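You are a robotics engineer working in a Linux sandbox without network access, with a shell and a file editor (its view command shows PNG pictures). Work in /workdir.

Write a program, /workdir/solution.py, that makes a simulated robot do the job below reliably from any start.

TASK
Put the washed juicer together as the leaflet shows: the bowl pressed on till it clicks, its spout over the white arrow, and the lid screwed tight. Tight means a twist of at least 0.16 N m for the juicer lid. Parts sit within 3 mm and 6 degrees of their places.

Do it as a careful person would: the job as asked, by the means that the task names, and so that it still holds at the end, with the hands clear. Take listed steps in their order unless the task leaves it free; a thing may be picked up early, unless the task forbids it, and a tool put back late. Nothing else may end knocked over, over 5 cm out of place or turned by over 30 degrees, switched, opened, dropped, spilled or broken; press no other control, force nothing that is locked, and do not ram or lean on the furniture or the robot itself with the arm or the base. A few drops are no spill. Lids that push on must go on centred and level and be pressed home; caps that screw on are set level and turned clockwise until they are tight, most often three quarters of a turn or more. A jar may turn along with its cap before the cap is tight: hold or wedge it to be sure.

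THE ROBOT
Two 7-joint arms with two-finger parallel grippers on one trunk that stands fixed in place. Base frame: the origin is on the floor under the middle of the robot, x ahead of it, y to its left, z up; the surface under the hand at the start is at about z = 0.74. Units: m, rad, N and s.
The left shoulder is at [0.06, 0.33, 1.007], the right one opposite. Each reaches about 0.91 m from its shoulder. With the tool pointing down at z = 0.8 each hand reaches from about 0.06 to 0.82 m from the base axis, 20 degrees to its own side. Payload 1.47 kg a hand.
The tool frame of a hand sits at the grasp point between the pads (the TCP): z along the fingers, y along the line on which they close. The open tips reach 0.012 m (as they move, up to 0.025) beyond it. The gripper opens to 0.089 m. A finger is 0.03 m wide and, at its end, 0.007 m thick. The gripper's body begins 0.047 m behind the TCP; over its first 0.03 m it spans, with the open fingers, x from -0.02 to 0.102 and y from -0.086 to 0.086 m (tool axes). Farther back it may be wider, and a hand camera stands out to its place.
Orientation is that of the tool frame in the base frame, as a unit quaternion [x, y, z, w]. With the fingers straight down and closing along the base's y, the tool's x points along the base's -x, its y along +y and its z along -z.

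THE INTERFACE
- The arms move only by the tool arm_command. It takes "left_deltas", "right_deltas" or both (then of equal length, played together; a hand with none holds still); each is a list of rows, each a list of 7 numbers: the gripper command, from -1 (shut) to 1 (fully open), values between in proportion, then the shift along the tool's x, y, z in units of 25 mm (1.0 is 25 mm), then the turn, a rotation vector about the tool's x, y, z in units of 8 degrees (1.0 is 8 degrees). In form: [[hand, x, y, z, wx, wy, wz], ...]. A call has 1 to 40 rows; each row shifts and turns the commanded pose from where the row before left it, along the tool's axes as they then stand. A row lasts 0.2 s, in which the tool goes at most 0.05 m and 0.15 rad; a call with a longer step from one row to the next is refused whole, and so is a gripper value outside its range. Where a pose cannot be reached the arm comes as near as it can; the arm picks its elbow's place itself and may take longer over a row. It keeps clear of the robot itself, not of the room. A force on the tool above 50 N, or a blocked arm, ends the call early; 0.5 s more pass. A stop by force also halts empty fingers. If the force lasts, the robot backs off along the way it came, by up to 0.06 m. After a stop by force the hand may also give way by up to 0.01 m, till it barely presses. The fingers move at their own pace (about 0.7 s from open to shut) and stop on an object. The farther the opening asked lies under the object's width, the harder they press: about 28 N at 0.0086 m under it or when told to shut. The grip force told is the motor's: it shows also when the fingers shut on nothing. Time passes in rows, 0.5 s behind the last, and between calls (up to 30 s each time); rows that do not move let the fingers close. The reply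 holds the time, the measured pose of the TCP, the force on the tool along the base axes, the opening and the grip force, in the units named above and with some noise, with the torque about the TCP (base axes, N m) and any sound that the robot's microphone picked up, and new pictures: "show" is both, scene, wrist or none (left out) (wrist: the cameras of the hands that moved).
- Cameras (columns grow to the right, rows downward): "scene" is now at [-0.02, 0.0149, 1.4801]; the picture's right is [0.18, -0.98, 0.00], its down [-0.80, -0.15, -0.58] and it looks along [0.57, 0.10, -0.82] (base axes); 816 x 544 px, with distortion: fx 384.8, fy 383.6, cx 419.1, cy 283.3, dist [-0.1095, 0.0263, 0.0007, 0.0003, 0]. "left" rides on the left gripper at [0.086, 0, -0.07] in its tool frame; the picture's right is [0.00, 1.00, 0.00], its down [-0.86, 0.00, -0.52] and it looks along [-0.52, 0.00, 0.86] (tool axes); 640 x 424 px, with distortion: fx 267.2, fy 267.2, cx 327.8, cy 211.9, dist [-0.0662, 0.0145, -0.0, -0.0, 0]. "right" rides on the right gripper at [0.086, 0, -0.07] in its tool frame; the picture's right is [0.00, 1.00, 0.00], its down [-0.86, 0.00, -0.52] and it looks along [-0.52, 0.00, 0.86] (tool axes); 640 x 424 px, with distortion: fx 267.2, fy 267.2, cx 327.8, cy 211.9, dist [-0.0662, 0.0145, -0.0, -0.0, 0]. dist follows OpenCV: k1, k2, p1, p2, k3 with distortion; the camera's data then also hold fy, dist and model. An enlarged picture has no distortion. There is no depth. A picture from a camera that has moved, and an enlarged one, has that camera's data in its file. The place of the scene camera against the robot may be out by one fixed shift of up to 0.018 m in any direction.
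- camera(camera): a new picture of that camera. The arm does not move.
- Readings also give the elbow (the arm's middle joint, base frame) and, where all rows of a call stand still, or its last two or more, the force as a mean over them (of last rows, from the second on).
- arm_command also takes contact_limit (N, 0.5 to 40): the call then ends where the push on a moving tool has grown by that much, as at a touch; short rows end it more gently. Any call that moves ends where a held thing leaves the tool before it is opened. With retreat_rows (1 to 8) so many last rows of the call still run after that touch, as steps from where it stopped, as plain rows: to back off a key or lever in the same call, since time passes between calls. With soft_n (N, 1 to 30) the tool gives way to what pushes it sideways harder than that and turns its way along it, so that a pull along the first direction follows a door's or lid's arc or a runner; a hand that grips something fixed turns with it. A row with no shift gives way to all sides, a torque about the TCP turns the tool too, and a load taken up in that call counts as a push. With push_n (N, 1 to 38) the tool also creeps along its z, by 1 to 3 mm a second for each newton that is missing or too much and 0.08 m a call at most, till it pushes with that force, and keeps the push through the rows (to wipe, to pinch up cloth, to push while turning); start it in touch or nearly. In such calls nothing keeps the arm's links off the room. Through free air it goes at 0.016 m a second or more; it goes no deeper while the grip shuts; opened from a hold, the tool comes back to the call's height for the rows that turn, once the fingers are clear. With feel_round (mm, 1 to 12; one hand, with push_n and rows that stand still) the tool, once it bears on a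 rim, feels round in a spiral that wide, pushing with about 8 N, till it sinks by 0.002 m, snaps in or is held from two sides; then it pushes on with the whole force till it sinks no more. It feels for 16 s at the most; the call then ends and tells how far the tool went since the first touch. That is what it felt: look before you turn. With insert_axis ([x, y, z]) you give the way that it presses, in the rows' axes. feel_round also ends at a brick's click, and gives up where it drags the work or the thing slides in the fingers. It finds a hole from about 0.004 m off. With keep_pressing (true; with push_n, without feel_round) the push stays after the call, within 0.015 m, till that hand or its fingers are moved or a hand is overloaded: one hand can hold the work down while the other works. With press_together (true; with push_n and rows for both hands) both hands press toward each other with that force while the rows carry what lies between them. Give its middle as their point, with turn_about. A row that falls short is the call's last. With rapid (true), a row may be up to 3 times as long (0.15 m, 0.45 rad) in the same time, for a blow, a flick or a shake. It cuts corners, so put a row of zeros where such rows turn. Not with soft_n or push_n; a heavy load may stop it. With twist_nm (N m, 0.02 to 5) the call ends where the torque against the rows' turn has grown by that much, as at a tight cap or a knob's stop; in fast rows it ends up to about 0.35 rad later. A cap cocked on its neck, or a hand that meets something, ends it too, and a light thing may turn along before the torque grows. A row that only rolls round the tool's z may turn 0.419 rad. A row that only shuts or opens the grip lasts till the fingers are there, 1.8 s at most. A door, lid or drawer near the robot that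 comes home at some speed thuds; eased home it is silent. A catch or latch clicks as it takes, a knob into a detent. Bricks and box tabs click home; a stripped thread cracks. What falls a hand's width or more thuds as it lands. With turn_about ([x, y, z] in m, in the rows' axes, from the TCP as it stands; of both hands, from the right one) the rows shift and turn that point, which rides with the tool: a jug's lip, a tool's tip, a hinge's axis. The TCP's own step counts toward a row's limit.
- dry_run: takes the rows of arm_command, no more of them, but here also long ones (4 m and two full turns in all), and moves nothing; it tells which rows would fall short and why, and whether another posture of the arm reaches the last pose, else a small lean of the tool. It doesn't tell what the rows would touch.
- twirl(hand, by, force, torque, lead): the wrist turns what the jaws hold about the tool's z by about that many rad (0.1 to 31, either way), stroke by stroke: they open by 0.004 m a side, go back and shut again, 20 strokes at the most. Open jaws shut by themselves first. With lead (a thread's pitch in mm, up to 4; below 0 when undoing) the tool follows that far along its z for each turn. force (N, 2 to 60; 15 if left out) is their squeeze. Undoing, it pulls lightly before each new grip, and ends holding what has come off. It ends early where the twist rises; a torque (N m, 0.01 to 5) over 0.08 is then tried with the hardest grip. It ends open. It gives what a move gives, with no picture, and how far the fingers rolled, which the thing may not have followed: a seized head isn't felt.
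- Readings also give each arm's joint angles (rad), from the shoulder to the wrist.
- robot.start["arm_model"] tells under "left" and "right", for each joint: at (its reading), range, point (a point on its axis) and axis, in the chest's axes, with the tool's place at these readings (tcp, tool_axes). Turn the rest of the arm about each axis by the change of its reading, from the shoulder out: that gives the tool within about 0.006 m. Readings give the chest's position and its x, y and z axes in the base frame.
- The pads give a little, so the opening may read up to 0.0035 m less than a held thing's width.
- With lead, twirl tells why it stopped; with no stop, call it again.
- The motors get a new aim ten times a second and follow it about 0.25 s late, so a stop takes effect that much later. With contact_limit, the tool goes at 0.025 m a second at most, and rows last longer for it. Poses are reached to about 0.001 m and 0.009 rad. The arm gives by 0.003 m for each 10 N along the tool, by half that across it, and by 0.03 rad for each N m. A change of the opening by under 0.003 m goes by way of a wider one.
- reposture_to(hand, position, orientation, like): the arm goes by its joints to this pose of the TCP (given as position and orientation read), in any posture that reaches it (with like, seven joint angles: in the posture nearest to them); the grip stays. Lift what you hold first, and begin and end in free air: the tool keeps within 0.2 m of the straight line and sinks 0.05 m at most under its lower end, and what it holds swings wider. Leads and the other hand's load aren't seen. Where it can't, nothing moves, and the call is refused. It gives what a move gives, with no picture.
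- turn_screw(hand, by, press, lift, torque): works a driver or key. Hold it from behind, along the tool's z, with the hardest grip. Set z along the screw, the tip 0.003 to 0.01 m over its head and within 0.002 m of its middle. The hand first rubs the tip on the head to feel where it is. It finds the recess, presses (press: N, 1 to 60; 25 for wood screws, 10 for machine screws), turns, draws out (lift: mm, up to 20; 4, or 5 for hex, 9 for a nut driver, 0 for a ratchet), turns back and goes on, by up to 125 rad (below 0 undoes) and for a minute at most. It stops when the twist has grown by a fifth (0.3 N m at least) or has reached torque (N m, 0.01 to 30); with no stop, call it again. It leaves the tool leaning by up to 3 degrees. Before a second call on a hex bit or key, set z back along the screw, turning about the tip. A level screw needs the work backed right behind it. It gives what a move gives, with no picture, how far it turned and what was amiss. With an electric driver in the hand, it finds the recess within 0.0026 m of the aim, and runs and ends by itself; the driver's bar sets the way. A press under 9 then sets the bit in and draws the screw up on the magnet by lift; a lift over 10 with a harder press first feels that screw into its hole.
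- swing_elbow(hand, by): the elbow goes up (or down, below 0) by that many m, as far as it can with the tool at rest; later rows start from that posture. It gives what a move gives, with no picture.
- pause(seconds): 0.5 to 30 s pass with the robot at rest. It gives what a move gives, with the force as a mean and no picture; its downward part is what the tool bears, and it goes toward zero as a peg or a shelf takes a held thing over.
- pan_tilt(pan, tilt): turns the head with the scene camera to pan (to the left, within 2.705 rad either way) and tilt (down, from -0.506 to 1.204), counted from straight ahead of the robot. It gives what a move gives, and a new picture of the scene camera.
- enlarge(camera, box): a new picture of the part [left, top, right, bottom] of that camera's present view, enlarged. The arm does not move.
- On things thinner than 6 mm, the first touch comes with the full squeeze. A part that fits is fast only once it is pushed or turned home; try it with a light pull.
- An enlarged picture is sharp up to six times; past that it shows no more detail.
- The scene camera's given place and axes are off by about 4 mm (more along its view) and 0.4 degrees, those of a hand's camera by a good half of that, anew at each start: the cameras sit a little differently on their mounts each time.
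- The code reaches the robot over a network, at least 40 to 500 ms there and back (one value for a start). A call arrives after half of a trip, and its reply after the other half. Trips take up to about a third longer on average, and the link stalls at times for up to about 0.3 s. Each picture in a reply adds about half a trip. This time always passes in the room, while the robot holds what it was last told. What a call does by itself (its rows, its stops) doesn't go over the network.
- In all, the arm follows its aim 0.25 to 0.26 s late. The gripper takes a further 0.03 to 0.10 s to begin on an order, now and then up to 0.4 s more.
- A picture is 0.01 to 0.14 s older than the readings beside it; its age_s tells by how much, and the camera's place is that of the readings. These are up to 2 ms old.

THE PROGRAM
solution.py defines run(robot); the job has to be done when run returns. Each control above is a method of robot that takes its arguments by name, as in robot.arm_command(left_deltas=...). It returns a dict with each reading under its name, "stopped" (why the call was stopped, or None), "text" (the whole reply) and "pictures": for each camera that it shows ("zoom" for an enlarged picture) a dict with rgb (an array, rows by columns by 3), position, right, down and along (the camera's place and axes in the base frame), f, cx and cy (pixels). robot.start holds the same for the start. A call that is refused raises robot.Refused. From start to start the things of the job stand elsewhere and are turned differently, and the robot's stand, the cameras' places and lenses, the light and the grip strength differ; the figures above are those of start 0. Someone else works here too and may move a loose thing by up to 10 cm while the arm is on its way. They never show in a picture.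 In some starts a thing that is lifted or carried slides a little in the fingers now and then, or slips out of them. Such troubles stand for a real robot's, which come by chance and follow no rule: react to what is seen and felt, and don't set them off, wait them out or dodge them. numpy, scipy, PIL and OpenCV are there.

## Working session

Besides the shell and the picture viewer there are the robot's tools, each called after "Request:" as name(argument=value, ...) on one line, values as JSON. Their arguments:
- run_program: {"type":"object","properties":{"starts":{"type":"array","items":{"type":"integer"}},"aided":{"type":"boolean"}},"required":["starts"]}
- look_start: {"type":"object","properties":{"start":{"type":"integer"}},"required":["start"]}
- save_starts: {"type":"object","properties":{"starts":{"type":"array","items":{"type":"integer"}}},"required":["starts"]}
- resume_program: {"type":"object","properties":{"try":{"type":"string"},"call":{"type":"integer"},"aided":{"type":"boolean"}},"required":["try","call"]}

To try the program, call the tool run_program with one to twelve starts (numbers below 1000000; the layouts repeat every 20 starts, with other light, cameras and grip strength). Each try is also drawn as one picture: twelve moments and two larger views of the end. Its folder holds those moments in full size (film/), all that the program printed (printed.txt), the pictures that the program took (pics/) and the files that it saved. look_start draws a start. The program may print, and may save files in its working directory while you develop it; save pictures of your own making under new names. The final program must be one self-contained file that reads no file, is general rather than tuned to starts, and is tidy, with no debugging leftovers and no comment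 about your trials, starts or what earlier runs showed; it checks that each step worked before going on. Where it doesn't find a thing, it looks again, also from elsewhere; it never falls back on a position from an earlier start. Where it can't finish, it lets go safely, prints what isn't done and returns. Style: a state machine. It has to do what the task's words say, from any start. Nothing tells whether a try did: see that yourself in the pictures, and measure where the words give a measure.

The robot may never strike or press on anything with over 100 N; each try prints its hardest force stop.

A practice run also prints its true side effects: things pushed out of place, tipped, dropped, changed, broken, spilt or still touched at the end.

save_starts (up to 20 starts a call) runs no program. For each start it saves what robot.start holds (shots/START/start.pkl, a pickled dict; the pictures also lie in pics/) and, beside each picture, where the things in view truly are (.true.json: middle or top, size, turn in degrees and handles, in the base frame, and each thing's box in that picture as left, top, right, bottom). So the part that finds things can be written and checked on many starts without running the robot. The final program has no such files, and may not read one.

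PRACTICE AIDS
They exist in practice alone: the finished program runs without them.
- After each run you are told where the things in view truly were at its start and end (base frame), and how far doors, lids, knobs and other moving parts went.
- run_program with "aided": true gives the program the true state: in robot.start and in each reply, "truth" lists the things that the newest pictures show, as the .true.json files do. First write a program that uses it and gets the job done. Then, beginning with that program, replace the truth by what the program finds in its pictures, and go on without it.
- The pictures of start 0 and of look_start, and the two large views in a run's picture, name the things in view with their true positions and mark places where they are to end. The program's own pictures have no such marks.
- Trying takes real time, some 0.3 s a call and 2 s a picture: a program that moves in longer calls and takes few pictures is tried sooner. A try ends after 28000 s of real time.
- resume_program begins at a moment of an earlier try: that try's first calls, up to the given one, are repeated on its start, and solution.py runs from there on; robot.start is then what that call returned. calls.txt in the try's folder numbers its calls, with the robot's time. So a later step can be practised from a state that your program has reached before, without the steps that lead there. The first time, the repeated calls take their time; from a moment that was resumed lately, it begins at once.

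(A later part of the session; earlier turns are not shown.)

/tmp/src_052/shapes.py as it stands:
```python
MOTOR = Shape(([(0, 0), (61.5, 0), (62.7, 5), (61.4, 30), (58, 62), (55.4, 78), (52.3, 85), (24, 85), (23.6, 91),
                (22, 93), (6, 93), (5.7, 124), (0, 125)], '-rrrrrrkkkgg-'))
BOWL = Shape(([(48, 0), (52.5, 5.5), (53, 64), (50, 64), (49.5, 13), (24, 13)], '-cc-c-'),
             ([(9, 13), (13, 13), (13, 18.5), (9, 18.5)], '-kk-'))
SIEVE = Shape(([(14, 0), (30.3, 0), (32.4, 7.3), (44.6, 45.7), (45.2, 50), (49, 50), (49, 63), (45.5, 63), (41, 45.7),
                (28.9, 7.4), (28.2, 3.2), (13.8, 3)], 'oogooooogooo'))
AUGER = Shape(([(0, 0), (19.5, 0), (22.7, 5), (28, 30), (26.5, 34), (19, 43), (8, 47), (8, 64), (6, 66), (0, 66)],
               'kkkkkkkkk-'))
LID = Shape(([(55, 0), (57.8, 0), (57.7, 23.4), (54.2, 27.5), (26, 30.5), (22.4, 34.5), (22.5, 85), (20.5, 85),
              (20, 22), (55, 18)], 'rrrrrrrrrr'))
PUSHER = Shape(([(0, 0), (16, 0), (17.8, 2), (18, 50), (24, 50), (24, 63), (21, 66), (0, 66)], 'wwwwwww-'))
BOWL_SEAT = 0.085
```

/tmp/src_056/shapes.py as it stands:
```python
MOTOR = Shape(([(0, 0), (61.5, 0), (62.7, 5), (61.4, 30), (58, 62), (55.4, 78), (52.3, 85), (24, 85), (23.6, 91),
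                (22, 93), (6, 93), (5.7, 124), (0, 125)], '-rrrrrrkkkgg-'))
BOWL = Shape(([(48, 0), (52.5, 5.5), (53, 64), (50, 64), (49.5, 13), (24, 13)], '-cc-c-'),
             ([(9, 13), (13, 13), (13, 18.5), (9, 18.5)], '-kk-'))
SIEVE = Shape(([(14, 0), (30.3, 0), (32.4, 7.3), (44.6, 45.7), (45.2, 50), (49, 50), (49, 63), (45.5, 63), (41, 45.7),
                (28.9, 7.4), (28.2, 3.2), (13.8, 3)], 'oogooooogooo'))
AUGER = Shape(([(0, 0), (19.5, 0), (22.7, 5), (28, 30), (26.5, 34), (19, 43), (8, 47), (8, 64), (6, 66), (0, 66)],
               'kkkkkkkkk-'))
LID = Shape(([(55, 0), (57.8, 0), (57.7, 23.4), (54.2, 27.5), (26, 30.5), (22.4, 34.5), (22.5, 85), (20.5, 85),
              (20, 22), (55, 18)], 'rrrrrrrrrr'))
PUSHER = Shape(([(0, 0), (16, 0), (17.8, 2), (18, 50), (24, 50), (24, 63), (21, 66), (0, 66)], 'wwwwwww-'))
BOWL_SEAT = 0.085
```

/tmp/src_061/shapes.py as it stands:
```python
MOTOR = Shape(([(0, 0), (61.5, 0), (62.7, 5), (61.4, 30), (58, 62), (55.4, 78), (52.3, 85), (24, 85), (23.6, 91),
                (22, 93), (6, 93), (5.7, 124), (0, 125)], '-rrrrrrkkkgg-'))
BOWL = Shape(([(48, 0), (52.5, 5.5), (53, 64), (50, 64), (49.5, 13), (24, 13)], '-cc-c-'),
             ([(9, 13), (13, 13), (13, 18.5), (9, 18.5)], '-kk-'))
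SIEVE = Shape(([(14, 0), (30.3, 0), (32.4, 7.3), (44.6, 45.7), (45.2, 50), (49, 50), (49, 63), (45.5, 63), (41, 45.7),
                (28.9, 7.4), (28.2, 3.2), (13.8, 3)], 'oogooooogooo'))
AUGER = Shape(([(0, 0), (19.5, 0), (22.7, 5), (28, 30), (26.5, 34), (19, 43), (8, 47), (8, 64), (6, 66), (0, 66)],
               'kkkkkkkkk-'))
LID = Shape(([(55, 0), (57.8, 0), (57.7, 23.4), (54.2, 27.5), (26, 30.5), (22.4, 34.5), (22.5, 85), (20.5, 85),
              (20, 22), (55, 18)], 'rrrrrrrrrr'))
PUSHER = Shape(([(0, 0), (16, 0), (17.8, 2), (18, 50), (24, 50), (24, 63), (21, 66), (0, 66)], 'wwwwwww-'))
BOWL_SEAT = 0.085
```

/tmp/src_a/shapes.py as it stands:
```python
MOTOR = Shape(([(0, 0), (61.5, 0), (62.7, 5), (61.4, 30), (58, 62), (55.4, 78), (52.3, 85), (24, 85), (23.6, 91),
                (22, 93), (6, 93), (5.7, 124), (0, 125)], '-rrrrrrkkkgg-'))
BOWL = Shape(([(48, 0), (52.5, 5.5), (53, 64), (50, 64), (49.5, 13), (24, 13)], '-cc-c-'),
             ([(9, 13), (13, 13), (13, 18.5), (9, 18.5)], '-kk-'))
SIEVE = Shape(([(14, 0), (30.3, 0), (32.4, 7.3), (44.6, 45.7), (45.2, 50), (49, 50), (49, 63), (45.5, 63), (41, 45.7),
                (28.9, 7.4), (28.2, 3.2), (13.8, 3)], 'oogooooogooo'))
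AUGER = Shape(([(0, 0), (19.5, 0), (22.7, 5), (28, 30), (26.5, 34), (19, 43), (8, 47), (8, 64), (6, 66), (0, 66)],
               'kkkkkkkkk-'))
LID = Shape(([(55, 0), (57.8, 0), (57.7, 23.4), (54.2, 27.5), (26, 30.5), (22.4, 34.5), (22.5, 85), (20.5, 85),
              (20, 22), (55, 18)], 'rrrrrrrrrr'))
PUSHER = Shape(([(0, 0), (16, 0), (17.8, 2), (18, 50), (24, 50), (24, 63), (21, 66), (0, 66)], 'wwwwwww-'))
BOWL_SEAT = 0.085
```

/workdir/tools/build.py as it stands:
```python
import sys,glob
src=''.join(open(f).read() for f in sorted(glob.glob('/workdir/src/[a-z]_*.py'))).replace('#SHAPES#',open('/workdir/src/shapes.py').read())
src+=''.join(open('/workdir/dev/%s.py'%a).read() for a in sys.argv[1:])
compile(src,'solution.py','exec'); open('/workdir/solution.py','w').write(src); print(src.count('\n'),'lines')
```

```bash
cd /workdir; sed -n 150,322p src/e_planning.py; cat dev/lay.py; cat dev/wrap.py | head -70
```

```text
    def strain(self, arm, T, width, rise, keep_off, close_by):
        """What speaks against each of the poses T: infinite where the hand can't go there and rise from there."""
        centres, radii = arm.spheres(T, width)
        spare, roll = np.minimum(arm.spare(T), arm.spare(backed(T, 0, rise))), abs(arm.roll(T))
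        gap, lean = self.table.gap(centres, radii, keep_off), np.arccos(np.clip(-T[..., 2, 2], -1, 1))
        inward = (T[..., :2, 2] * unit(arm.shoulder[:2] - T[..., :2, 3])).sum(-1).clip(0)
        lowest = np.minimum((centres[..., 2] - radii).min(-1), arm.wrist_low(T))
        clutter = self.table.clutter_gap(centres, radii)
        possible = ((spare > 6 * MM) & (roll < arm.ROLL) & (lean < 1.4) & (abs(T[..., 2, 1]) < 0.35)
                    & (gap > 3 * MM) & (gap_to(centres, radii, close_by) > MM) & (lowest > TABLE + 1.5 * MM))
        cost = (30 * (0.04 - spare).clip(0) + 60 * (0.03 - gap).clip(0) + 40 * (0.015 - clutter).clip(0)
                + 0.1 * roll + (roll - 2.2).clip(0) + 0.7 * lean + lean ** 4 + 3 * inward ** 2)
        return np.where(possible, cost, np.inf)

    def picks(self, arms):
        """For each hand and grip: the grasps all round the part, and their costs."""
        part, own = self.part, [(self.part.shape, self.part.X)]
        spins = pose(R=rz(azimuth(part.X[2, :3]))) @ SPINS
        aloft = place(part.X, part.shape.cage)[:, 2].min() > TABLE + 0.04
        keep_off, close_by = (self.things, own + self.stack) if aloft else (self.things + self.stack, own)
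        for arm in arms:
            for grip in part.grips:
                for lean, G in grip.poses():
                    T = part.X @ spins @ G
                    cost = np.maximum(self.strain(arm, T, grip.opening, 0.03, keep_off, close_by),
                                      self.strain(arm, backed(T, 0.035), grip.opening, 0, keep_off, close_by))
                    for other, again in part.tried:
                        cost[(T[:, :3, 2] @ other[:3, 2] > 0.9) & (T[:, :3, 0] @ other[:3, 0] > 0.9)
                             & (np.linalg.norm(T[:, :3, 3] - other[:3, 3], axis=1) < 0.03)] += again
                    if np.isfinite(cost).any():
                        yield arm, grip, lean, G, spins, cost

    def to_seat(self, arms, seat):
        rise = self.stack[0][0].height - self.part.seat + 0.015
        for arm, grip, lean, G, spins, pick in self.picks(arms):
            if grip is self.part.grips[0] and abs(lean) < self.part.steepest + DEG:
                put = self.strain(arm, seat @ spins @ G, grip.width + 0.014, rise, self.things, [])
                i, j = [np.argmin(pick + put)] * 2 if self.part.shape is BOWL else (np.argmin(pick), np.argmin(put))
                across = max(0, np.sign(arm.shoulder[1]) * (self.motor[1] - self.part.X[1, 3]))
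                cost = pick[i] + put[j] + 4 * across + 10 * abs(lean) * (self.part.shape is LID)
                yield Plan(cost, arm, grip, spins[i] @ G, seat @ spins[j] @ inverse(spins[i]), True)

    def to_table(self, arms):
        spots = self.spots()
        for arm, grip, _, G, spins, pick in self.picks(arms):
            for plan in self.set_downs(arm, grip, spins[np.argmin(pick)] @ G, spots):
                plan.cost += pick.min()
                yield plan

    def shoves(self, arms):
        """Ways to push the part with shut fingers to a freer place, which shift nothing else."""
        part, things, own = self.part, self.things + self.stack, [(self.part.shape, self.part.X)]
        load, middle = place(part.X, self.load), place(part.X, part.shape.middle)
        for spot in self.spots() if load[:, 2].min() < TABLE + 0.02 else ():
            way = (spot - middle) * [1, 1, 0]
            touches = [(gap_to(load[:, None] + t * way, 0, things) < 4 * MM).sum() for t in np.linspace(0, 1, 8)]
            if not 0.04 < np.linalg.norm(way) < 0.14 or max(touches) > touches[0]:
                continue
            behind = middle + (((load - middle) @ unit(way)).min() - 0.02) * unit(way)
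            first = np.concatenate([pose([*behind[:2], TABLE]) @ SPINS @ G for _, G in FINGERTIPS.poses()])
            stages = ((backed(first, 0.035), own), (first, own), (pose(way / 2) @ first, []), (pose(way) @ first, []))
            for arm in arms:
                costs = np.max([self.strain(arm, T, 0, 0.03, things, close_by) for T, close_by in stages], 0)
                costs += 2 * abs(first[:, :3, 0] @ unit(way)) + 20 * max(0.05 - arm.spare(pose(spot, DOWN)), 0)
                grasp = inverse(part.X) @ first[np.argmin(costs)]
                yield Plan(costs.min(), arm, FINGERTIPS, grasp, moved(part.X, way), False)

    def spots(self):
        return self.table.places(self.part.shape.radius, self.part.X[:3, 3], self.things + self.stack)

    def set_downs(self, arm, grip, grasp, spots):
        """Ways to leave the held part on the table: upright if that can be, else ready to be stood up next."""
        shape = self.part.shape
        square = pose(R=rz(-azimuth(grasp[:3, 2]) if isinstance(grip, EndGrip) else -heading(grasp)))
        sign = 1 if (square @ grasp)[0, 2] > 0 else -1
        tilts = [(0, 0), (self.part.rocks, 1.5)]
        tilts += [(t, 10 + 3 * t) for t in shape.rest_tilts()[1:] if t < tilt(self.part.X) + 10 * DEG]
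        handy = np.array([self.motor[0] - 0.2, (self.motor[1] + arm.shoulder[1]) / 2])
        for angle, cost in tilts if spots else ():
            at = np.array([pose(spot * [1, 1, 0]) for spot in spots])[:, None]
            goals = (at @ SPINS @ shape.resting(np.zeros(3), sign * angle) @ square).reshape(-1, 4, 4)
            xy = goals[:, :2, 3]
            points_away = (goals[:, :2, 2] * unit(xy - arm.shoulder[:2])).sum(1) * (angle > self.part.rocks)
            costs = (self.strain(arm, goals @ grasp, grip.opening, 0.04, self.things + self.stack, []) + 2 * points_away
                     + 4 * np.linalg.norm(xy - handy, axis=1) + 2 * np.linalg.norm(xy - self.part.X[:2, 3], axis=1))
            costs[self.clearance(place(goals, self.load[::5]), 0) < 0.01] = np.inf
            yield Plan(cost + costs.min(), arm, grip, grasp, goals[np.argmin(costs)], False)

    def free_path(self, arm, A, B, width):
        """A way for the empty hand that keeps off everything, or None."""
        things = self.things + self.stack + [(self.part.shape, self.part.X)] * (self.part.X is not None)
        ends = self.table.gap(*arm.spheres(np.array([A, B]), width), things).min()
        for height in (TABLE + 0.15, self.top + 0.06, self.top + 0.1):
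            path = arm.route(A, B, height)
            if self.table.gap(*arm.spheres(np.array(path), width), things).min() > min(0.02, ends - 3 * MM):
                return path
        return None

    def clearance(self, centres, radii):
        """How far each set of spheres keeps from everything but the part itself."""
        return np.minimum(self.table.gap(centres, radii, self.things + self.stack),
                          self.table.clutter_gap(centres, radii) + 0.005)

    def laden_gap(self, arm, path, grasp, width):
        """How far the hand and the part that it holds keep from everything along the path."""
        poses = np.array(path)
        hand, load = arm.spheres(poses, width), (place(poses @ inverse(grasp), self.load), 0)
        return min(self.clearance(*hand).min(), self.clearance(*load).min())

    def carry_path(self, arm, A, B, grasp, width):
        """The lowest way for the hand with the part, or None. Under an overhang it first draws aside."""
        load = place(inverse(grasp), self.load)
        hang = max((T[2, 3] - place(T, load)[:, 2].min()) for T in (A, B))
        path = arm.route(A, B, TABLE + 0.05 + hang)
        if self.laden_gap(arm, path, grasp, width) > 0.02:
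            return path
        away = unit((place(A, load).mean(0) - self.motor) * [1, 1, 0])
        enough = min(5 * MM, self.laden_gap(arm, [A, B], grasp, width) - 3 * MM)
        for first in (A, moved(A, 0.01 * UP + 0.045 * away)):
            for clear in (0.015, 0.04):
                path = [first] + arm.route(first, B, self.top + clear + hang)
                if self.laden_gap(arm, path, grasp, width) > enough:
                    return path
        return None

    def inward_path(self, arm, grasp, width):
        """A low way to the juicer's side, if there is one, so that nothing is raised near the edge or other things."""
        def exposure(spot):
            return np.linalg.norm(spot) - 2 * min(spot[0], 0)

        middle, start = place(arm.T @ inverse(grasp), self.part.shape.middle), backed(arm.T, 0, 0.012)
        if middle[2] > TABLE + 0.07:
            return []
        out, enough = (middle - self.motor) * [1, 1, 0], min(0.02, self.laden_gap(arm, [start], grasp, width) - 2 * MM)
        azimuths = [azimuth(out)] + [side * a * DEG for side in (-1, 1) for a in (90, 105, 120, 135)]
        ends = [radius * level(a) for radius in (0.14, 0.16, 0.18, 0.2) for a in azimuths]
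        for end in sorted(ends, key=lambda end: np.linalg.norm(end - out) + 1.5 * exposure(end)):
            swing = wrap(azimuth(end) - azimuth(out))
            if exposure(end) > exposure(out) - 0.04 or abs(swing) > 110 * DEG:
                continue
            arc = [moved(start, np.linalg.norm(end) * level(azimuth(out) + t * swing) - out)
                   for t in np.linspace(0, 1, 9)]
            lead = arm.route(arm.T, arc[0], start[2, 3])
            rise = [backed(arc[-1], 0, up) for up in np.arange(0, self.top - TABLE + 0.02, 0.03)]
            if (arm.spare(np.array(rise)).min() > 0.01 and abs(arm.roll(arc[-1])) < arm.ROLL
                    and self.laden_gap(arm, lead, grasp, width) > enough
                    and self.laden_gap(arm, arc + rise, grasp, width) > 0.015):
                return lead + arc[2::2]
        return []

    def workable(self, plan):
        """Whether the ways to the part and on to its goal are free, and the arm can follow them."""
        arm, pick, put = plan.arm, self.part.X @ plan.grasp, plan.goal @ plan.grasp
        there = self.free_path(arm, arm.T, hover(arm, pick), plan.grip.opening)
        onward = [put]
        if plan.grip is not FINGERTIPS:
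            onward = self.carry_path(arm, pick, self.above_goal(plan), plan.grasp, plan.grip.width)
        return bool(there and onward) and arm.can_follow(there + [backed(pick, 0.04), pick] + onward + [put])

    def above_goal(self, plan):
        rise = self.stack[0][0].height - self.part.seat + 0.015 if plan.seating else 0.03
        return backed(plan.goal @ plan.grasp, 0, rise)


def hover(arm, pick):
    return arm.within_reach(backed(pick, 0.04, 0.06))


def cheapest(plans, count):
    return sorted((plan for plan in plans if math.isfinite(plan.cost)), key=lambda plan: plan.cost)[:count]




_STAGES={'auger':[1,2,2],'pusher':[1,1]}; _RNG=np.random.default_rng(int(_time.time()*1000)%2**31)
def HOOK(self,spy,name):
    p=self.part if self.todo else None
    if name=='choose' and _STAGES.get(p.name):
        if p.name=='auger' and len(_STAGES['auger'])==1 and tilt(p.X)>100*DEG: _STAGES['auger']=[]; spy.say('LAID'); return
        angle=p.shape.rest_tilts()[_STAGES[p.name].pop(0)]
        if p.name=='pusher': _STAGES['pusher']=[]
        pl=self.planner(); plans=[]
        spots=self.table.places(p.shape.radius+0.01,self.axis+[_RNG.uniform(0.05,0.2),_RNG.choice([-0.17,0.17]),0],pl.things+pl.stack)[:3]
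        at=np.array([pose(s*[1,1,0]) for s in spots])[:,None]
        for arm,grip,_,G,spins,pick in pl.picks(self.arms):
            if isinstance(grip,EndGrip): continue
            grasp=spins[np.argmin(pick)]@G; square=pose(R=rz(-heading(grasp))); sign=1 if (square@grasp)[0,2]>0 else -1
            goals=(at@SPINS@p.shape.resting(np.zeros(3),sign*angle)@square).reshape(-1,4,4)
            costs=pl.strain(arm,goals@grasp,grip.opening,0.04,pl.things+pl.stack,[])+_RNG.uniform(0,2,len(goals))
            plans.append(Plan(pick.min()+costs.min(),arm,grip,grasp,goals[np.argmin(costs)],False))
        for plan in cheapest(plans,15):
            if pl.workable(plan):
                self.plan,self.misses=plan,0; self.part.tried+=((p.X@plan.grasp,3),); self.use(plan.arm); self.rounds=0; spy.say('FORCED LAY',round(angle/DEG)); return self.approach
        spy.say('NO PLAN to lay')


# ======================= development wrapper (not part of the final program)
import pickle, traceback, time as _time
class Spy:
    def __init__(s, robot):
        s.r=robot; s.start=robot.start; s.Refused=robot.Refused; s.LOG=[]; s.truth={}; s.last=robot.start; s.tag='start'; s.name=None; s.n=0; s.out=open('trace.txt','w'); s.take(robot.start,'start'); s.hook=None
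    def say(s,*a): print('%3d %6.1f'%(s.n,s.last['time']),*a,file=s.out); s.out.flush()
    def take(s,r,call):
        for t in r.get('truth') or []: s.truth[t['name'].replace('juicer ','')]=t
        if 'left_position' in r: s.last=r
        ex=[l for l in r['text'].split('\n') if l.startswith('heard') or 'out of reach' in l or 'fall short' in l]
        st=r.get('stopped')
        if s.tag in('screw_lid','key_auger','refit_bowl') and call=='arm_command':
            h='left' if r['left_grip_width']<r['right_grip_width'] else 'right'; s.say('      f',r[h+'_force'],r[h+'_wrist_torque'],np.round(np.array(r[h+'_position'])*1e3,1))
        if ex or (st and 'as much as was asked' not in st): s.say('    ..',call,[e[:150] for e in ex],(st or '')[:130])
        for c,p in (r.get('pictures') or {}).items():
            q=dict(p); q['rgb']=cv2.imencode('.png',p['rgb'])[1]
            s.LOG.append(dict(tag=s.tag,name=s.name,n=s.n,cam=c,pic=q,truth=dict(s.truth),seen=[t['name'] for t in r.get('truth') or []],state={k:v for k,v in s.last.items() if k not in ('pictures','truth','arm_model')}))
    def __getattr__(s,k):
        def call(**kw):
            r=getattr(s.r,k)(**kw); s.n+=1; s.take(r,k); return r
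        return call
def _true(spy,n):
    t=spy.truth.get(n)
    if not t: return None
    c=np.array(t['centre'])
    if n=='bowl' and t['tilt']<10: c=c+rz(t['yaw']*DEG)@[-0.0110,0.0212,0]
    return c,t['tilt'],t['yaw']
def _watch(A,spy):
    def traced(name):
        f=getattr(Assembly,name)
        def g(self):
            spy.tag=name; spy.name=self.todo[0].name if self.todo else None; k=len(spy.LOG); t0=_time.process_time()
            try:
                h=globals().get('HOOK')
                nxt=h(self,spy,name) if h else None
                return nxt or f(self)
            except Exception as e:
                spy.say('  !!',name,repr(e)[:200]); raise
            finally:
                s='%-8s %-6s %s'%(name[:8],spy.name,self.arm.side[0]); p=self.todo[0] if self.todo else None
                if p and p.name==spy.name:
                    X=self.arm.T@inverse(self.plan.grasp) if self.arm.holding else p.X
                    if X is not None:
                        m=place(X,p.shape.middle); s+=' at %s t%.0f'%(np.round(m*1e3).astype(int),tilt(X)/DEG); tr=_true(spy,p.name)
                        if tr and len(spy.LOG)>k and name!='align':
                            s+=' err %s t%d'%(np.round((m-tr[0])*1e3,1),tr[1])
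                            if p.name=='bowl': s+=' yaw %.1f'%(wrap(azimuth(X[:3,0])-(tr[2]-90)*DEG)/DEG)
                    if self.arm.holding: s+=' w %.1f over %.1f'%(self.arm.width*1e3,self.height_over_seat()*1e3)
                if name=="choose" and self.plan and p.X is not None:
                    P=self.plan; T=p.X@P.grasp; U=P.goal@P.grasp
                    s+=' plan c%.1f seat%d lam%.0f lean %.0f/%.0f roll %.1f/%.1f goal %s t%.0f'%(P.cost,P.seating,180-tilt(P.grasp)/DEG,180-tilt(T)/DEG,180-tilt(U)/DEG,P.arm.roll(T),P.arm.roll(U),np.round(P.goal[:3,3],2),tilt(P.goal)/DEG)
                if name in('calibrate_hands','read_arrow'): s+=' motor %s %.1f'%(np.round(self.axis*1e3,1),wrap(azimuth(self.base.X[:3,0])-np.pi)/DEG)
                if name=='survey' and self.table: s+=' leaflet %.3f edge %.3f front %.3f'%(self.table.leaflet,self.table.edge,self.table.front)
                if name.endswith('lid') or name=='key_auger': s+=' tq %.2f F %s turn %.0f'%(self.arm.torque[2],self.arm.force,self.lid_turn/DEG)
                spy.say(s,'(%.1fs)'%(_time.process_time()-t0))
                for e in spy.LOG[k:]: e['X']={q.name:q.X for q in (self.base,*self.todo)}; e['corr']={a.side:a.correction for a in self.arms}; e['shift']=self.head_shift
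        g.__name__=name; return g
    names='survey read_arrow calibrate_hands search choose approach close_in shove take_hold carry set_down let_go align insert try_again press_bowl key_auger screw_lid tighten_lid refit_bowl unscrew_lid release check recover put_back lower'.split()
    def look_in_hand(self):
        v,X=A.look_in_hand(self); tr=_true(spy,self.part.name); m=place(X,self.part.shape.middle)
        if tr: spy.say('    in hand err %s tilt %.1f/%d'%(np.round((m-tr[0])*1e3,1),tilt(X)/DEG,tr[1]))
        return v,X
    return type('Traced',(A,),dict({n:traced(n) for n in names if hasattr(A,n)},look_in_hand=look_in_hand))
def run(robot):
    spy=Spy(robot)
    try: _watch(Assembly,spy)(spy).run()
    except Exception: spy.say(traceback.format_exc()); print('CRASH')
    finally: pickle.dump(spy.LOG,open('log.pkl','wb'))
```

```bash
cd /workdir; sed -n 1,330p src/f_states.py
```

```text
# ---------------------------------------------------------------- the state machine

class Assembly:
    """Each state is a method that returns the next state; any Trouble leads to recover."""

    HEAD_TILT = 0.9
    WORKSPACE = np.array([(x, y, TABLE + z) for x in (0.33, 0.9) for y in (-0.4, 0.45) for z in (0, 0.06)])
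    MAX_ROUNDS = 10
    TIGHT = 0.28

    def __init__(self, robot):
        self.robot = robot
        self.sounds = []
        self.arms = [Arm(robot, side, self.sounds) for side in ('left', 'right')]
        self.todo = juicer_parts()
        self.base = Part('motor', MOTOR, RED, 0.55, 0.25)
        self.nozzles, self.faults = [], []
        self.head_shift = np.zeros(3)
        self.table = self.plan = self.scene = None
        self.surveys = []
        self.arrow_known = False
        self.rounds = self.misses = self.lid_turn = 0

    def run(self):
        state = self.survey
        while state:
            try:
                state = state()
            except (Trouble, self.robot.Refused, cv2.error, np.linalg.LinAlgError) as trouble:
                print(f'{state.__name__}: {trouble}')
                self.rounds += 1
                state = self.report if self.rounds > self.MAX_ROUNDS + 4 else self.recover

    # ------------------------------------------------------------ what is known

    @property
    def part(self):
        return self.todo[0]

    @property
    def axis(self):
        return self.base.X[:3, 3]

    @property
    def bowl_caught(self):
        """The bowl's catch snaps as it takes, and pops as it lets go."""
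        return self.sounds[-1:] == ['snap']

    def stack(self):
        return [(self.base.shape, self.base.X)] + [(NOZZLE, self.base.X @ X) for X in self.nozzles]

    def things(self, without=None):
        parts = [(p.shape, p.X) for p in self.todo if p is not without and p.X is not None]
        return parts if without is self.base else self.stack() + parts

    def loose(self):
        """The parts whose turn is still to come."""
        return [(p.shape, p.X) for p in self.todo[1:] if p.X is not None]

    def planner(self):
        return Planner(self.table, self.part, self.loose(), self.stack())

    def height_over_seat(self):
        return (self.arm.T @ inverse(self.plan.grasp))[2, 3] - TABLE - self.part.seat

    def use(self, arm):
        for other in self.arms:
            if other is not arm:
                other.park()
        self.arm = arm

    # ------------------------------------------------------------ looking

    def turn_head(self, pan):
        self.scene = View(self.robot.pan_tilt(pan=pan, tilt=self.HEAD_TILT)['pictures']['scene'])
        self.scene.T = moved(self.scene.T, self.head_shift)
        return self.scene

    def enlarged(self, points):
        uv = np.clip(self.scene.project(points), 0, self.scene.size)
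        box = [int(edge) for edge in (*uv.min(0), *uv.max(0))]
        view = View(self.robot.enlarge(camera='scene', box=box)['pictures']['zoom'])
        view.T = moved(view.T, self.head_shift)
        return view

    def possible(self, part, spots, within):
        """Whether the part may be at these spots: on the table, near enough to where it was, and not ruled out."""
        def distance(spot):
            return np.linalg.norm(spots[..., :2] - spot[:2], axis=-1)

        near, far = self.WORKSPACE[[0, -1], 0]
        area = self.table.holds(spots) if self.table else (spots[..., 0] > near) & (spots[..., 0] < far)
        if part.X is not None:
            area &= distance(part.X[:3, 3]) < within
        return area & (sum(distance(spot) < 0.04 for spot in part.missed_at) < 2)

    def credible(self, part, match, within):
        """Whether a find at a new place is the part. One on the stack must have appeared since the first survey."""
        middle = place(match.X, part.shape.middle)
        if match.colour < part.tint or not self.possible(part, middle, within):
            return False
        if part is self.base or np.linalg.norm((middle - self.axis)[:2]) > MOTOR.radius + 0.012:
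            return True
        first, last = (judged(self.surveys[i], part.shape, match.X, self.things(part), 2.5) for i in (0, -1))
        return middle[2] > TABLE + BOWL_SEAT and last.score > first.score + 0.1

    def locate(self, view, part, doubt, fallen=False, within=math.inf):
        """Finds the part in the view, first where it was, then standing elsewhere, then, if asked, fallen over."""
        others, shape = self.things(part), part.shape
        matches = [] if part.X is None else [follow_up(view, shape, part.X, others, doubt)]
        if not part.shown(best_of(matches), 0.8):
            spots = blobs(view, shape, part.colour, others, self.possible(part, PLAN, within))
            matches += [m for m in find_standing(view, shape, spots, others) if self.credible(part, m, within)]
            if fallen and not part.shown(best_of(matches), 0.9):
                tumbled = find_fallen(view, shape, spots[:4], others)
                if len(self.surveys) > 1 and self.possible(part, self.axis, within):
                    tumbled += find_on_top(view, shape, self.stack(), part.seat)
                matches += [m for m in tumbled if part.shown(m, 0.75) and self.credible(part, m, within)]
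        for match in sorted(filter(part.shown, matches), key=lambda match: -match.score):
            X = match.X if part.X is None else swung_onto(part.X, match.X)
            stayed = part.X is not None and displacement(shape, part.X, X) < 5 * MM
            angle, seen = 0.0, 1.0
            if shape is BOWL:
                angle, seen = spout_turn(view, X, self.loose(), 30 * DEG if stayed else math.inf)
            if seen > 0.3 or stayed:
                part.X = X @ pose(R=rz(angle * (seen > 0.3)))
                return True
        return False

    def watch(self, doubt):
        """Looks at the part from the hand till it is seen at rest. Returns how far it is from where it was."""
        part, first, unseen = self.part, self.part.X, 0
        for _ in range(6):
            before = part.X
            if not self.locate(self.arm.look(), part, doubt, fallen=tilt(first) > 10 * DEG, within=0.15):
                unseen += 1
                if unseen == 2:
                    break
            elif displacement(part.shape, before, part.X) < 1.5 * doubt:
                return displacement(part.shape, first, part.X)
        if unseen == 2:
            part.missed_at += (place(part.X, part.shape.middle),)
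        raise Trouble(f'the {part.name} is not where it was')

    def look_in_hand(self):
        """Measures anew how the part sits in the fingers."""
        part, arm = self.part, self.arm
        view = arm.look()
        X, by_wall = arm.T @ inverse(self.plan.grasp), self.plan.grip.radius > 0
        match = follow_in_hand(view, part.shape, X, arm.T, by_wall)
        if not part.shown(match, 0.85) or displacement(part.shape, X, match.X) > 4 * MM:
            wide = follow_in_hand(view, part.shape, X, arm.T, by_wall, 3)
            match = best_of(follow_in_hand(view, part.shape, Y, arm.T, by_wall) for Y in (match.X, wide.X))
        if not part.shown(match, 0.55):
            raise Trouble(f'the {part.name} has shifted in the fingers')
        X = match.X
        if part.shape is BOWL and self.plan.seating:
            angle, seen = spout_turn(view, X, self.loose(), 12 * DEG)
            X = X @ pose(R=rz(angle * (seen > 0.25)))
        self.plan.grasp = inverse(X) @ arm.T
        return view, X

    # ------------------------------------------------------------ states: finding things

    def survey(self):
        for arm in (self.arm, *self.arms):
            arm.park()
        if not self.todo or self.rounds > self.MAX_ROUNDS:
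            return self.report
        self.turn_head(0.0)
        view, before = self.enlarged(self.WORKSPACE), self.base.X
        self.surveys = (self.surveys[:1] if self.part.tried else []) + [view]
        if not self.locate(view, self.base, 5 * MM):
            if not any(self.locate(self.turn_head(pan), self.base, 5 * MM) for pan in (0.4, -0.4)):
                raise Trouble('the motor is not to be seen')
        if before is not None and apart(before, self.base.X) < 8 * MM:
            self.base.X = before
        elif self.base.shape is MOTOR:
            self.arrow_known = False
        for part in sorted(self.todo, key=lambda p: -p.shape.radius):
            self.locate(view, part, 5 * MM, fallen=part is self.part and self.rounds >= 1)
        if not self.arrow_known:
            return self.read_arrow
        if any(arm.correction is None for arm in self.arms):
            return self.calibrate_hands
        self.table = Table(view, self.base.X, self.things(), self.table)
        return self.search if self.part.X is None else self.choose

    def read_arrow(self):
        view = self.enlarged(place(self.base.X, 1.2 * MOTOR.cage - 0.01 * UP))
        match = fit(view, MOTOR, self.base.X, freedoms((2 * MM, 2 * MM, 15 * MM), axes=view.T[:3, :3]), rounds=4)
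        angle, seen = arrow_turn(view, match.X)
        if self.base.shown(match):
            self.head_shift = self.head_shift + (TABLE - match.X[2, 3]) * UP
            self.base.X = pose([*match.X[:2, 3], TABLE], match.X[:3, :3])
            if seen > 0.3:
                self.base.X, self.arrow_known = self.base.X @ pose(R=rz(angle)), True
        return self.calibrate_hands

    def calibrate_hands(self):
        """Each hand camera looks at the motor from three sides, which shows how it sits on its mount."""
        for arm in self.arms:
            if arm.correction is not None and self.arrow_known:
                continue
            self.use(arm)
            views = []
            for roll, back in ((-2.2, 0.0), (0.0, 0.05), (2.2, 0.0)):
                arm.follow(arm.route(arm.T, viewpoint(arm, self.axis + BOWL_SEAT * UP, 0.105 + back, roll, back), 0.95))
                views.append(arm.look())
            correction, X, seen = calibrate(views, self.base.X)
            if seen < 0.8 * self.base.edges:
                raise Trouble('the motor has moved')
            if arm is self.arms[0] and arm.correction is None:
                self.head_shift = self.head_shift + X[:3, 3] - self.axis
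            arm.correction, self.base.X = correction, X
            angle, seen = max((arrow_turn(view, X) for view in views), key=lambda found: found[1])
            if seen > 0.3 and not self.arrow_known:
                self.base.X, self.arrow_known = X @ pose(R=rz(angle)), True
        if not self.arrow_known:
            raise Trouble('the arrow is not to be seen')
        return self.survey

    def search(self):
        """Looks for the part round the juicer with the hands, then to both sides with the head."""
        for arm in self.arms:
            self.use(arm)
            side = np.sign(arm.shoulder[1])
            for ahead, aside, roll in ((0.06, 0.15, 2.0), (0.06, 0.15, -2.0), (-0.12, 0.15, 0.0), (0.0, 0.3, 0.0)):
                T = viewpoint(arm, self.axis + [ahead, side * aside, 0], 0.27, side * roll)
                path = self.planner().free_path(arm, arm.T, T, arm.width)
                if path:
                    arm.follow(path)
                    if self.locate(arm.look(), self.part, 5 * MM, fallen=True):
                        return self.choose
        self.arm.park()
        for pan in (0.0, -0.35, 0.35):
            self.turn_head(pan)
            if self.locate(self.enlarged(self.WORKSPACE @ rz(pan).T), self.part, 5 * MM, fallen=True):
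                return self.choose
        self.part.missed_at = ()
        self.rounds += self.MAX_ROUNDS // 2
        raise Trouble(f'the {self.part.name} is not to be seen')

    # ------------------------------------------------------------ states: fetching a part

    def choose(self):
        planner, seat = self.planner(), moved(self.base.X, self.part.seat * UP)
        for plans in (planner.to_seat(self.arms, seat), planner.to_table(self.arms), planner.shoves(self.arms)):
            for plan in cheapest(plans, 15):
                if planner.workable(plan):
                    self.plan, self.misses = plan, 0
                    self.part.tried += ((self.part.X @ plan.grasp, 3),)
                    self.use(plan.arm)
                    return self.approach
        self.part.missed_at += (place(self.part.X, self.part.shape.middle),)
        self.part.X = None
        self.rounds += 1
        raise Trouble(f'no way to take hold of the {self.part.name}')

    def approach(self):
        arm, plan = self.arm, self.plan
        path = self.planner().free_path(arm, arm.T, hover(arm, self.part.X @ plan.grasp), plan.grip.opening)
        if not path:
            raise Trouble('the way to the part is not free')
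        arm.set_opening(plan.grip.opening)
        arm.follow(path)
        return self.plan_anew() if self.watch(8 * MM) > 12 * MM else self.close_in

    def close_in(self):
        arm, part, grasp = self.arm, self.part, self.plan.grasp
        for _ in range(4):
            if arm.feel(arm.within_reach(backed(part.X @ grasp, 0.04)), 5):
                raise Trouble('the hand touched something')
            shift = self.watch(3 * MM)
            if shift < 12 * MM:
                arm.follow([arm.within_reach(backed(part.X @ grasp, 0.035))])
                touched = arm.feel(part.X @ grasp, 4)
                shift = self.watch(3 * MM)
                off = place(inverse(part.X @ grasp), arm.T[:3, 3])
                if shift < 4 * MM and np.linalg.norm(off) < 6 * MM:
                    return self.shove if self.plan.grip is FINGERTIPS else self.take_hold
                arm.follow([arm.within_reach(backed(arm.T, 0.04))], 0.015)
                if touched and shift < 4 * MM:
                    part.tried += ((part.X @ grasp, math.inf),)
                    raise Trouble('the hand touched something')
            if shift > 12 * MM:
                return self.plan_anew()
        raise Trouble(f'the {part.name} does not stay in place')

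    def plan_anew(self):
        self.arm.follow([self.arm.within_reach(backed(self.arm.T, 0, max(0.0, TABLE + 0.16 - self.arm.T[2, 3])))])
        self.rounds += 0.25
        return self.survey if self.rounds > self.MAX_ROUNDS else self.choose

    def shove(self):
        self.arm.feel(self.arm.within_reach(self.plan.goal @ self.plan.grasp), 4)
        return self.let_go

    def take_hold(self):
        arm, part, plan = self.arm, self.part, self.plan
        arm.move_fingers(0)
        if not 0.5 * plan.grip.width < arm.width < plan.grip.width + 9 * MM or arm.width < plan.grip.width - 9 * MM:
            raise Trouble(f'the fingers did not close on the {part.name}')
        match = follow_up(arm.look(), part.shape, part.X, self.things(part), 2 * MM)
        part.X = match.X if part.shown(match, 0.7) else part.X
        plan.grasp, arm.holding = inverse(part.X) @ arm.T, plan.grip.width
        if arm.feel(backed(arm.T, 0, 8 * MM), 8):
            if plan.seating and abs(self.height_over_seat()) < part.slack + 4 * MM:
                return self.fasten
            raise Trouble(f'the {part.name} is stuck')
        return self.carry

    def carry(self):
        arm, plan, planner = self.arm, self.plan, self.planner()
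        above = planner.above_goal(plan)
        beside = arm.within_reach(moved(above, -0.07 * above[:3, 0] * [1, 1, 0]))
        inward = planner.inward_path(arm, plan.grasp, plan.grip.width) if plan.seating else []
        for lead, end in [(inward, beside), ([], beside)] * plan.seating + [([], above)]:
            path = planner.carry_path(arm, lead[-1] if lead else arm.T, end, plan.grasp, plan.grip.width)
            if path and (end is above or arm.can_follow(lead + path + [above])):
                arm.follow(lead + path, 0.03)
                return self.align if plan.seating else self.set_down
        raise Trouble(f'the way for the {self.part.name} is not free')

    def set_down(self):
        arm, plan = self.arm, self.plan
        self.look_in_hand()
        for height in (0.02, -6 * MM):
            if arm.feel(arm.within_reach(backed(plan.goal @ plan.grasp, 0, height)), 3):
```

```bash
cd /workdir; sed -n 330,570p src/f_states.py; cat tools/sumry.py
```

```text
            if arm.feel(arm.within_reach(backed(plan.goal @ plan.grasp, 0, height)), 3):
                break
        return self.let_go

    def let_go(self):
        self.arm.move_fingers(self.plan.grip.opening)
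        self.arm.follow([self.arm.within_reach(backed(self.arm.T, 0.05))], 0.015)
        self.part.X = None
        self.rounds += 1
        return self.survey

    # ------------------------------------------------------------ states: putting a part in

    def align(self):
        """Measures the part and the stack in one picture, so that the errors of camera and arm cancel."""
        arm, plan, base = self.arm, self.plan, self.base
        view, X = self.look_in_hand()
        match = follow_up(view, base.shape, base.X, [(self.part.shape, X)], 2.5 * MM)
        if base.shown(match, 0.5):
            base.X = pose([*match.X[:2, 3], TABLE], base.X[:3, :3])
        elif not self.misses:
            raise Trouble('the juicer is not where it was')
        plan.goal = pose([*self.axis[:2], TABLE + self.part.seat], plan.goal[:3, :3])
        heights = [base.shape.height - self.part.seat + 0.012] + [0.012] * (self.part.shape is BOWL)
        for height in heights:
            T = backed(plan.goal @ plan.grasp, 0, height)
            if height == heights[0]:
                arm.follow(arm.route(arm.T, T, T[2, 3]), 0.02)
            elif arm.feel(T, 4):
                break
            self.look_in_hand()
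            arm.follow([arm.within_reach(backed(plan.goal @ plan.grasp, 0, height - 2 * MM))], 0.02)
        return self.insert

    def insert(self):
        """Lowers the part till it touches. Where that is too early, it aims anew, and in the end feels round.
        The hand lets the chute guide the pusher, since a side load up there levers the bowl off."""
        arm, plan = self.arm, self.plan
        guided = {'soft_n': 1} if self.part.shape is PUSHER else {}
        for last in (False, False, True):
            arm.feel(backed(plan.goal @ plan.grasp, 0, -4 * MM), 4, **guided)
            height = self.height_over_seat()
            if height < self.part.slack:
                return self.fasten
            if guided and height < self.base.shape.height - self.part.seat:
                plan.goal[:2, 3] = (arm.T @ inverse(plan.grasp))[:2, 3]
            if not last:
                arm.follow([backed(arm.T, 0, 6 * MM)], 4 * MM)
            elif self.misses:
                arm.press(8, 3, feel_round=4)
            if plan.grip.radius:
                self.look_in_hand()
            if not last:
                arm.follow([backed(plan.goal @ plan.grasp, 0, height + 4 * MM)], 4 * MM)
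        return self.fasten if self.height_over_seat() < self.part.slack else self.try_again

    def try_again(self):
        self.misses += 1
        if self.arm.feel(self.arm.within_reach(backed(self.arm.T, 0, self.planner().above_goal(self.plan)[2, 3]
                                                      - self.arm.T[2, 3])), 10):
            raise Trouble(f'the {self.part.name} is stuck')
        if self.misses > 2:
            raise Trouble(f'the {self.part.name} does not go in')
        return self.carry

    def fasten(self):
        return {BOWL: self.press_bowl, AUGER: self.key_auger, LID: self.screw_lid}.get(self.part.shape, self.release)

    def press_bowl(self):
        for force in (12, 20, 30):
            if not self.bowl_caught:
                self.arm.press(force, 6)
        return self.release if self.bowl_caught else self.try_again

    def key_auger(self):
        """Turns the auger under a light push till it drops onto the shaft and meets it, then back into its play."""
        arm = self.arm
        sign = max((-1, 1), key=lambda sign: arm.room_to_turn(sign, self.axis, arm.ROLL))
        for feel_round in (False, True):
            if feel_round:
                arm.press(8, 3, feel_round=3)
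                sign = -sign
            room = min(arm.room_to_turn(sign, self.axis, arm.ROLL), 70 * DEG)
            if arm.twist(sign * room, 3 * DEG, self.axis, push_n=5, soft_n=1, twist_nm=0.12):
                arm.twist(-sign * 19 * DEG, 4 * DEG, self.axis, still=4, push_n=5, soft_n=1)
            if self.height_over_seat() < 5 * MM:
                return self.release
        return self.try_again

    def screw_lid(self):
        """Turns the lid slowly under a light push. The hand gives way, since a side load levers the bowl off."""
        arm = self.arm
        while self.lid_turn < 4 * math.pi:
            if self.lid_turn > math.pi and not self.bowl_caught:
                return self.refit_bowl
            if arm.room_to_turn(-1, self.axis, arm.ROLL - 0.4) < 15 * DEG:
                self.grip_lid_anew(1)
            room, before = arm.room_to_turn(-1, self.axis, arm.ROLL - 0.4), heading(arm.T)
            met = arm.twist(-room, 3.5 * DEG, self.axis, push_n=5, soft_n=1, twist_nm=0.14)
            self.lid_turn += max((before - heading(arm.T) + 0.2) % (2 * math.pi) - 0.2, 30 * DEG)
            if met:
                return self.tighten_lid
        return self.unscrew_lid

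    def tighten_lid(self):
        arm = self.arm
        for _ in range(12):
            if not self.bowl_caught:
                break
            if arm.room_to_turn(-1, self.axis, arm.ROLL) < 4 * DEG:
                self.grip_lid_anew(1)
            arm.twist(-2 * DEG, DEG, self.axis, still=3)
            if arm.torque[2] + np.cross(arm.T[:3, 3] - self.axis, arm.force)[2] > self.TIGHT:
                return self.release if self.height_over_seat() < 3.5 * MM else self.unscrew_lid
        return self.screw_lid

    def unscrew_lid(self):
        arm = self.arm
        while self.lid_turn > -0.5:
            if arm.room_to_turn(1, self.axis, arm.ROLL - 0.4) < 15 * DEG:
                self.grip_lid_anew(-1)
            room = min(arm.room_to_turn(1, self.axis, arm.ROLL - 0.4), self.lid_turn + 0.6)
            arm.twist(room, 3.5 * DEG, self.axis, push_n=2, soft_n=1)
            self.lid_turn -= max(room, 15 * DEG)
        self.lid_turn = 0.0
        return self.try_again

    def grip_lid_anew(self, sign):
        """Opens, turns the hand that way and shuts it again, in stages, since a knock can free the bowl's catch."""
        arm, width = self.arm, self.arm.width
        pads = place(arm.T, PAD * UP)
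        angle = sign * min(arm.room_to_turn(sign, pads, arm.ROLL), math.pi)
        path = [turned(arm.T, share * angle * UP, pads) for share in np.linspace(0, 1, 23)]
        arm.move_fingers(width + 0.018)
        arm.follow(path)
        arm.follow(path[-1:])
        for opening in (width + 4.2 * MM, width + 0.7 * MM, 0):
            arm.move_fingers(opening, soft_n=1)
        arm.holding = self.plan.grip.width

    def refit_bowl(self):
        """Lifts the loosened bowl a little by the lid, turns its spout back over the arrow and presses it on."""
        arm, low = self.arm, self.arm.T[2, 3]
        for _ in range(5):
            if arm.T[2, 3] < low + 3 * MM:
                arm.follow([backed(arm.T, 0, 4 * MM)])
        for _ in range(2):
            view = self.enlarged(place(self.base.X, 2 * MOTOR.cage - 0.04 * UP))
            angle, seen = arrow_turn(view, self.base.X)
            self.base.X = self.base.X @ pose(R=rz(angle * (seen > 0.4 and abs(angle) > 4 * DEG)))
            angle, seen = max((spout_turn(view, moved(self.base.X, (BOWL_SEAT + lift * MM) * UP)) for lift in range(7)),
                              key=lambda found: found[1])
            if seen > 0.3 and abs(angle) > 1.5 * DEG:
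                back = -angle % (2 * math.pi)
                arm.twist(back if back < arm.room_to_turn(1, self.axis, arm.ROLL) else back - 2 * math.pi,
                          3.5 * DEG, self.axis, soft_n=1)
        arm.feel(backed(arm.T, 0, low - 4 * MM - arm.T[2, 3]), 6)
        if not self.bowl_caught:
            arm.press(12, 6, soft_n=1)
        if not self.bowl_caught:
            raise Trouble('the bowl has come off its catch')
        self.lid_turn = min(self.lid_turn, 2 * math.pi)
        return self.screw_lid

    def release(self):
        arm = self.arm
        arm.move_fingers(self.plan.grip.width + 0.016)
        arm.follow([backed(arm.T, 0, 0.03), arm.within_reach(backed(arm.T, 0, 0.06))], 0.015)
        return self.check

    def check(self):
        part, base, view = self.part, self.base, self.arm.look()
        match = fit(view, part.shape, self.plan.goal, tumbling(self.plan.goal, 2 * MM, 2 * MM, 1.5 * DEG),
                    [(base.shape, base.X)])
        if not part.shown(match, 0.45) or displacement(part.shape, self.plan.goal, match.X) > 5 * MM:
            raise Trouble(f'the {part.name} does not sit in its place')
        if part.shape is BOWL:
            angle, seen = spout_turn(view, self.plan.goal, self.loose(), 12 * DEG)
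            if seen > 0.3 and abs(angle) > 6 * DEG:
                self.faults.append('the spout is not over the arrow')
            self.nozzles = [moved(X, part.seat * UP) for X in NOZZLE_POSES]
        base.shape, base.edges = base.shape.carrying(part.shape, part.seat), min(base.edges, part.edges)
        self.todo.pop(0)
        self.rounds = 0
        return self.survey

    # ------------------------------------------------------------ states: when something went wrong

    def recover(self):
        arm = self.arm
        if arm.holding and not self.plan.seating:
            return self.lower
        if arm.holding and apart(arm.T @ inverse(self.plan.grasp), self.plan.goal) > self.part.slack + 4 * MM:
            return self.put_back
        if self.plan and self.todo and not arm.parked:
            self.part.X = None
            arm.move_fingers(self.plan.grip.opening)
            arm.feel(arm.within_reach(backed(arm.T, 0.035, 0.015)), 15)
        return self.survey

    def put_back(self):
        arm, planner, held = self.arm, self.planner(), self.plan
        held.seating = False
        whence = Plan(5 * tilt(self.part.X), arm, held.grip, held.grasp, self.part.X, False)
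        for plan in cheapest([whence, *planner.set_downs(arm, held.grip, held.grasp, planner.spots())], 4):
            path = planner.carry_path(arm, arm.T, planner.above_goal(plan), plan.grasp, plan.grip.width)
            if path and arm.can_follow(path):
                if arm.feel(arm.within_reach(backed(arm.T, 0, 0.01)), 10):
                    break
                self.plan = plan
                return self.carry
        return self.lower

    def lower(self):
        """Lowers what is held straight down until it rests on something. If that fails, recover lets go of it."""
        self.arm.holding = None
        self.arm.feel(backed(self.arm.T, 0, TABLE + 0.03 - self.arm.T[2, 3]), 3)
        return self.let_go

    def report(self):
        faults = self.faults + [f'the {part.name} is not in its place' for part in self.todo]
        if self.nozzles and not self.bowl_caught:
            faults.append('the bowl has come off its catch')
        print('Not done: ' + '; '.join(faults) + '.' if faults else 'The juicer is put together.')


def viewpoint(arm, point, distance, roll, back=0.0):
    """A pose of the hand that far from the point and aimed at it, leaning no more than its reach asks."""
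    toward = azimuth(point - arm.shoulder)
    for lean in np.arange(0, 55, 5) * DEG:
        R = turn(lean * level(toward - math.pi / 2)) @ rz(toward + math.pi + roll) @ DOWN
        T = pose(point - distance * R[:, 2] - back * R[:, 0], R)
        if arm.spare(T) > 0.02:
            break
    return arm.within_reach(T)


def run(robot):
    Assembly(robot).run()
import sys,glob,re,pickle,numpy as np
for d in sorted(glob.glob('/workdir/runs/%s*'%sys.argv[1])):
    try: t=open(d+'/trace.txt').read().split('\n')
    except Exception: continue
    ev=[re.sub(r'\s+',' ',l)[:130] for l in t if '!!' in l or 'pop' in l or 'try_agai' in l or 'limit at' in l or 'Traceback' in l or 'refit' in l or 'unscrew' in l or 'thud' in l or 'search' in l[:22]]
    F=[np.hypot(*eval(m)[:2]) for l in t for m in re.findall(r' f (\[.*?\])',l)]
    ih=[np.abs(np.array(m.split(),float)) for l in t for m in re.findall(r'in hand err \[(.*?)\]',l)]
    tq=re.findall(r'tighten_.*over (\S+) tq (\S+).*turn (\d+)',"\n".join(t))
    pl=re.findall(r'choose +(\w)\w+ +(\w) .*seat(\d) lam(\d+)',"\n".join(t))
    print(d.split('/')[-1],t[-2].split()[:2],'Fmax %.1f'%max(F+[0]),'inhand',np.max(ih,0) if ih else '',tq,' '.join('%s%s%s%s'%(a,b.upper(),'' if c=='1' else '*',d if d!='0' else '') for a,b,c,d in pl))
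    for e in ev[:8]: print('     ',e)
```

```bash
cd /workdir; python3 tools/build.py; cp solution.py dev/cand_066.py; python3 tools/build.py wrap lay
```

```text
1706 lines
1798 lines
```

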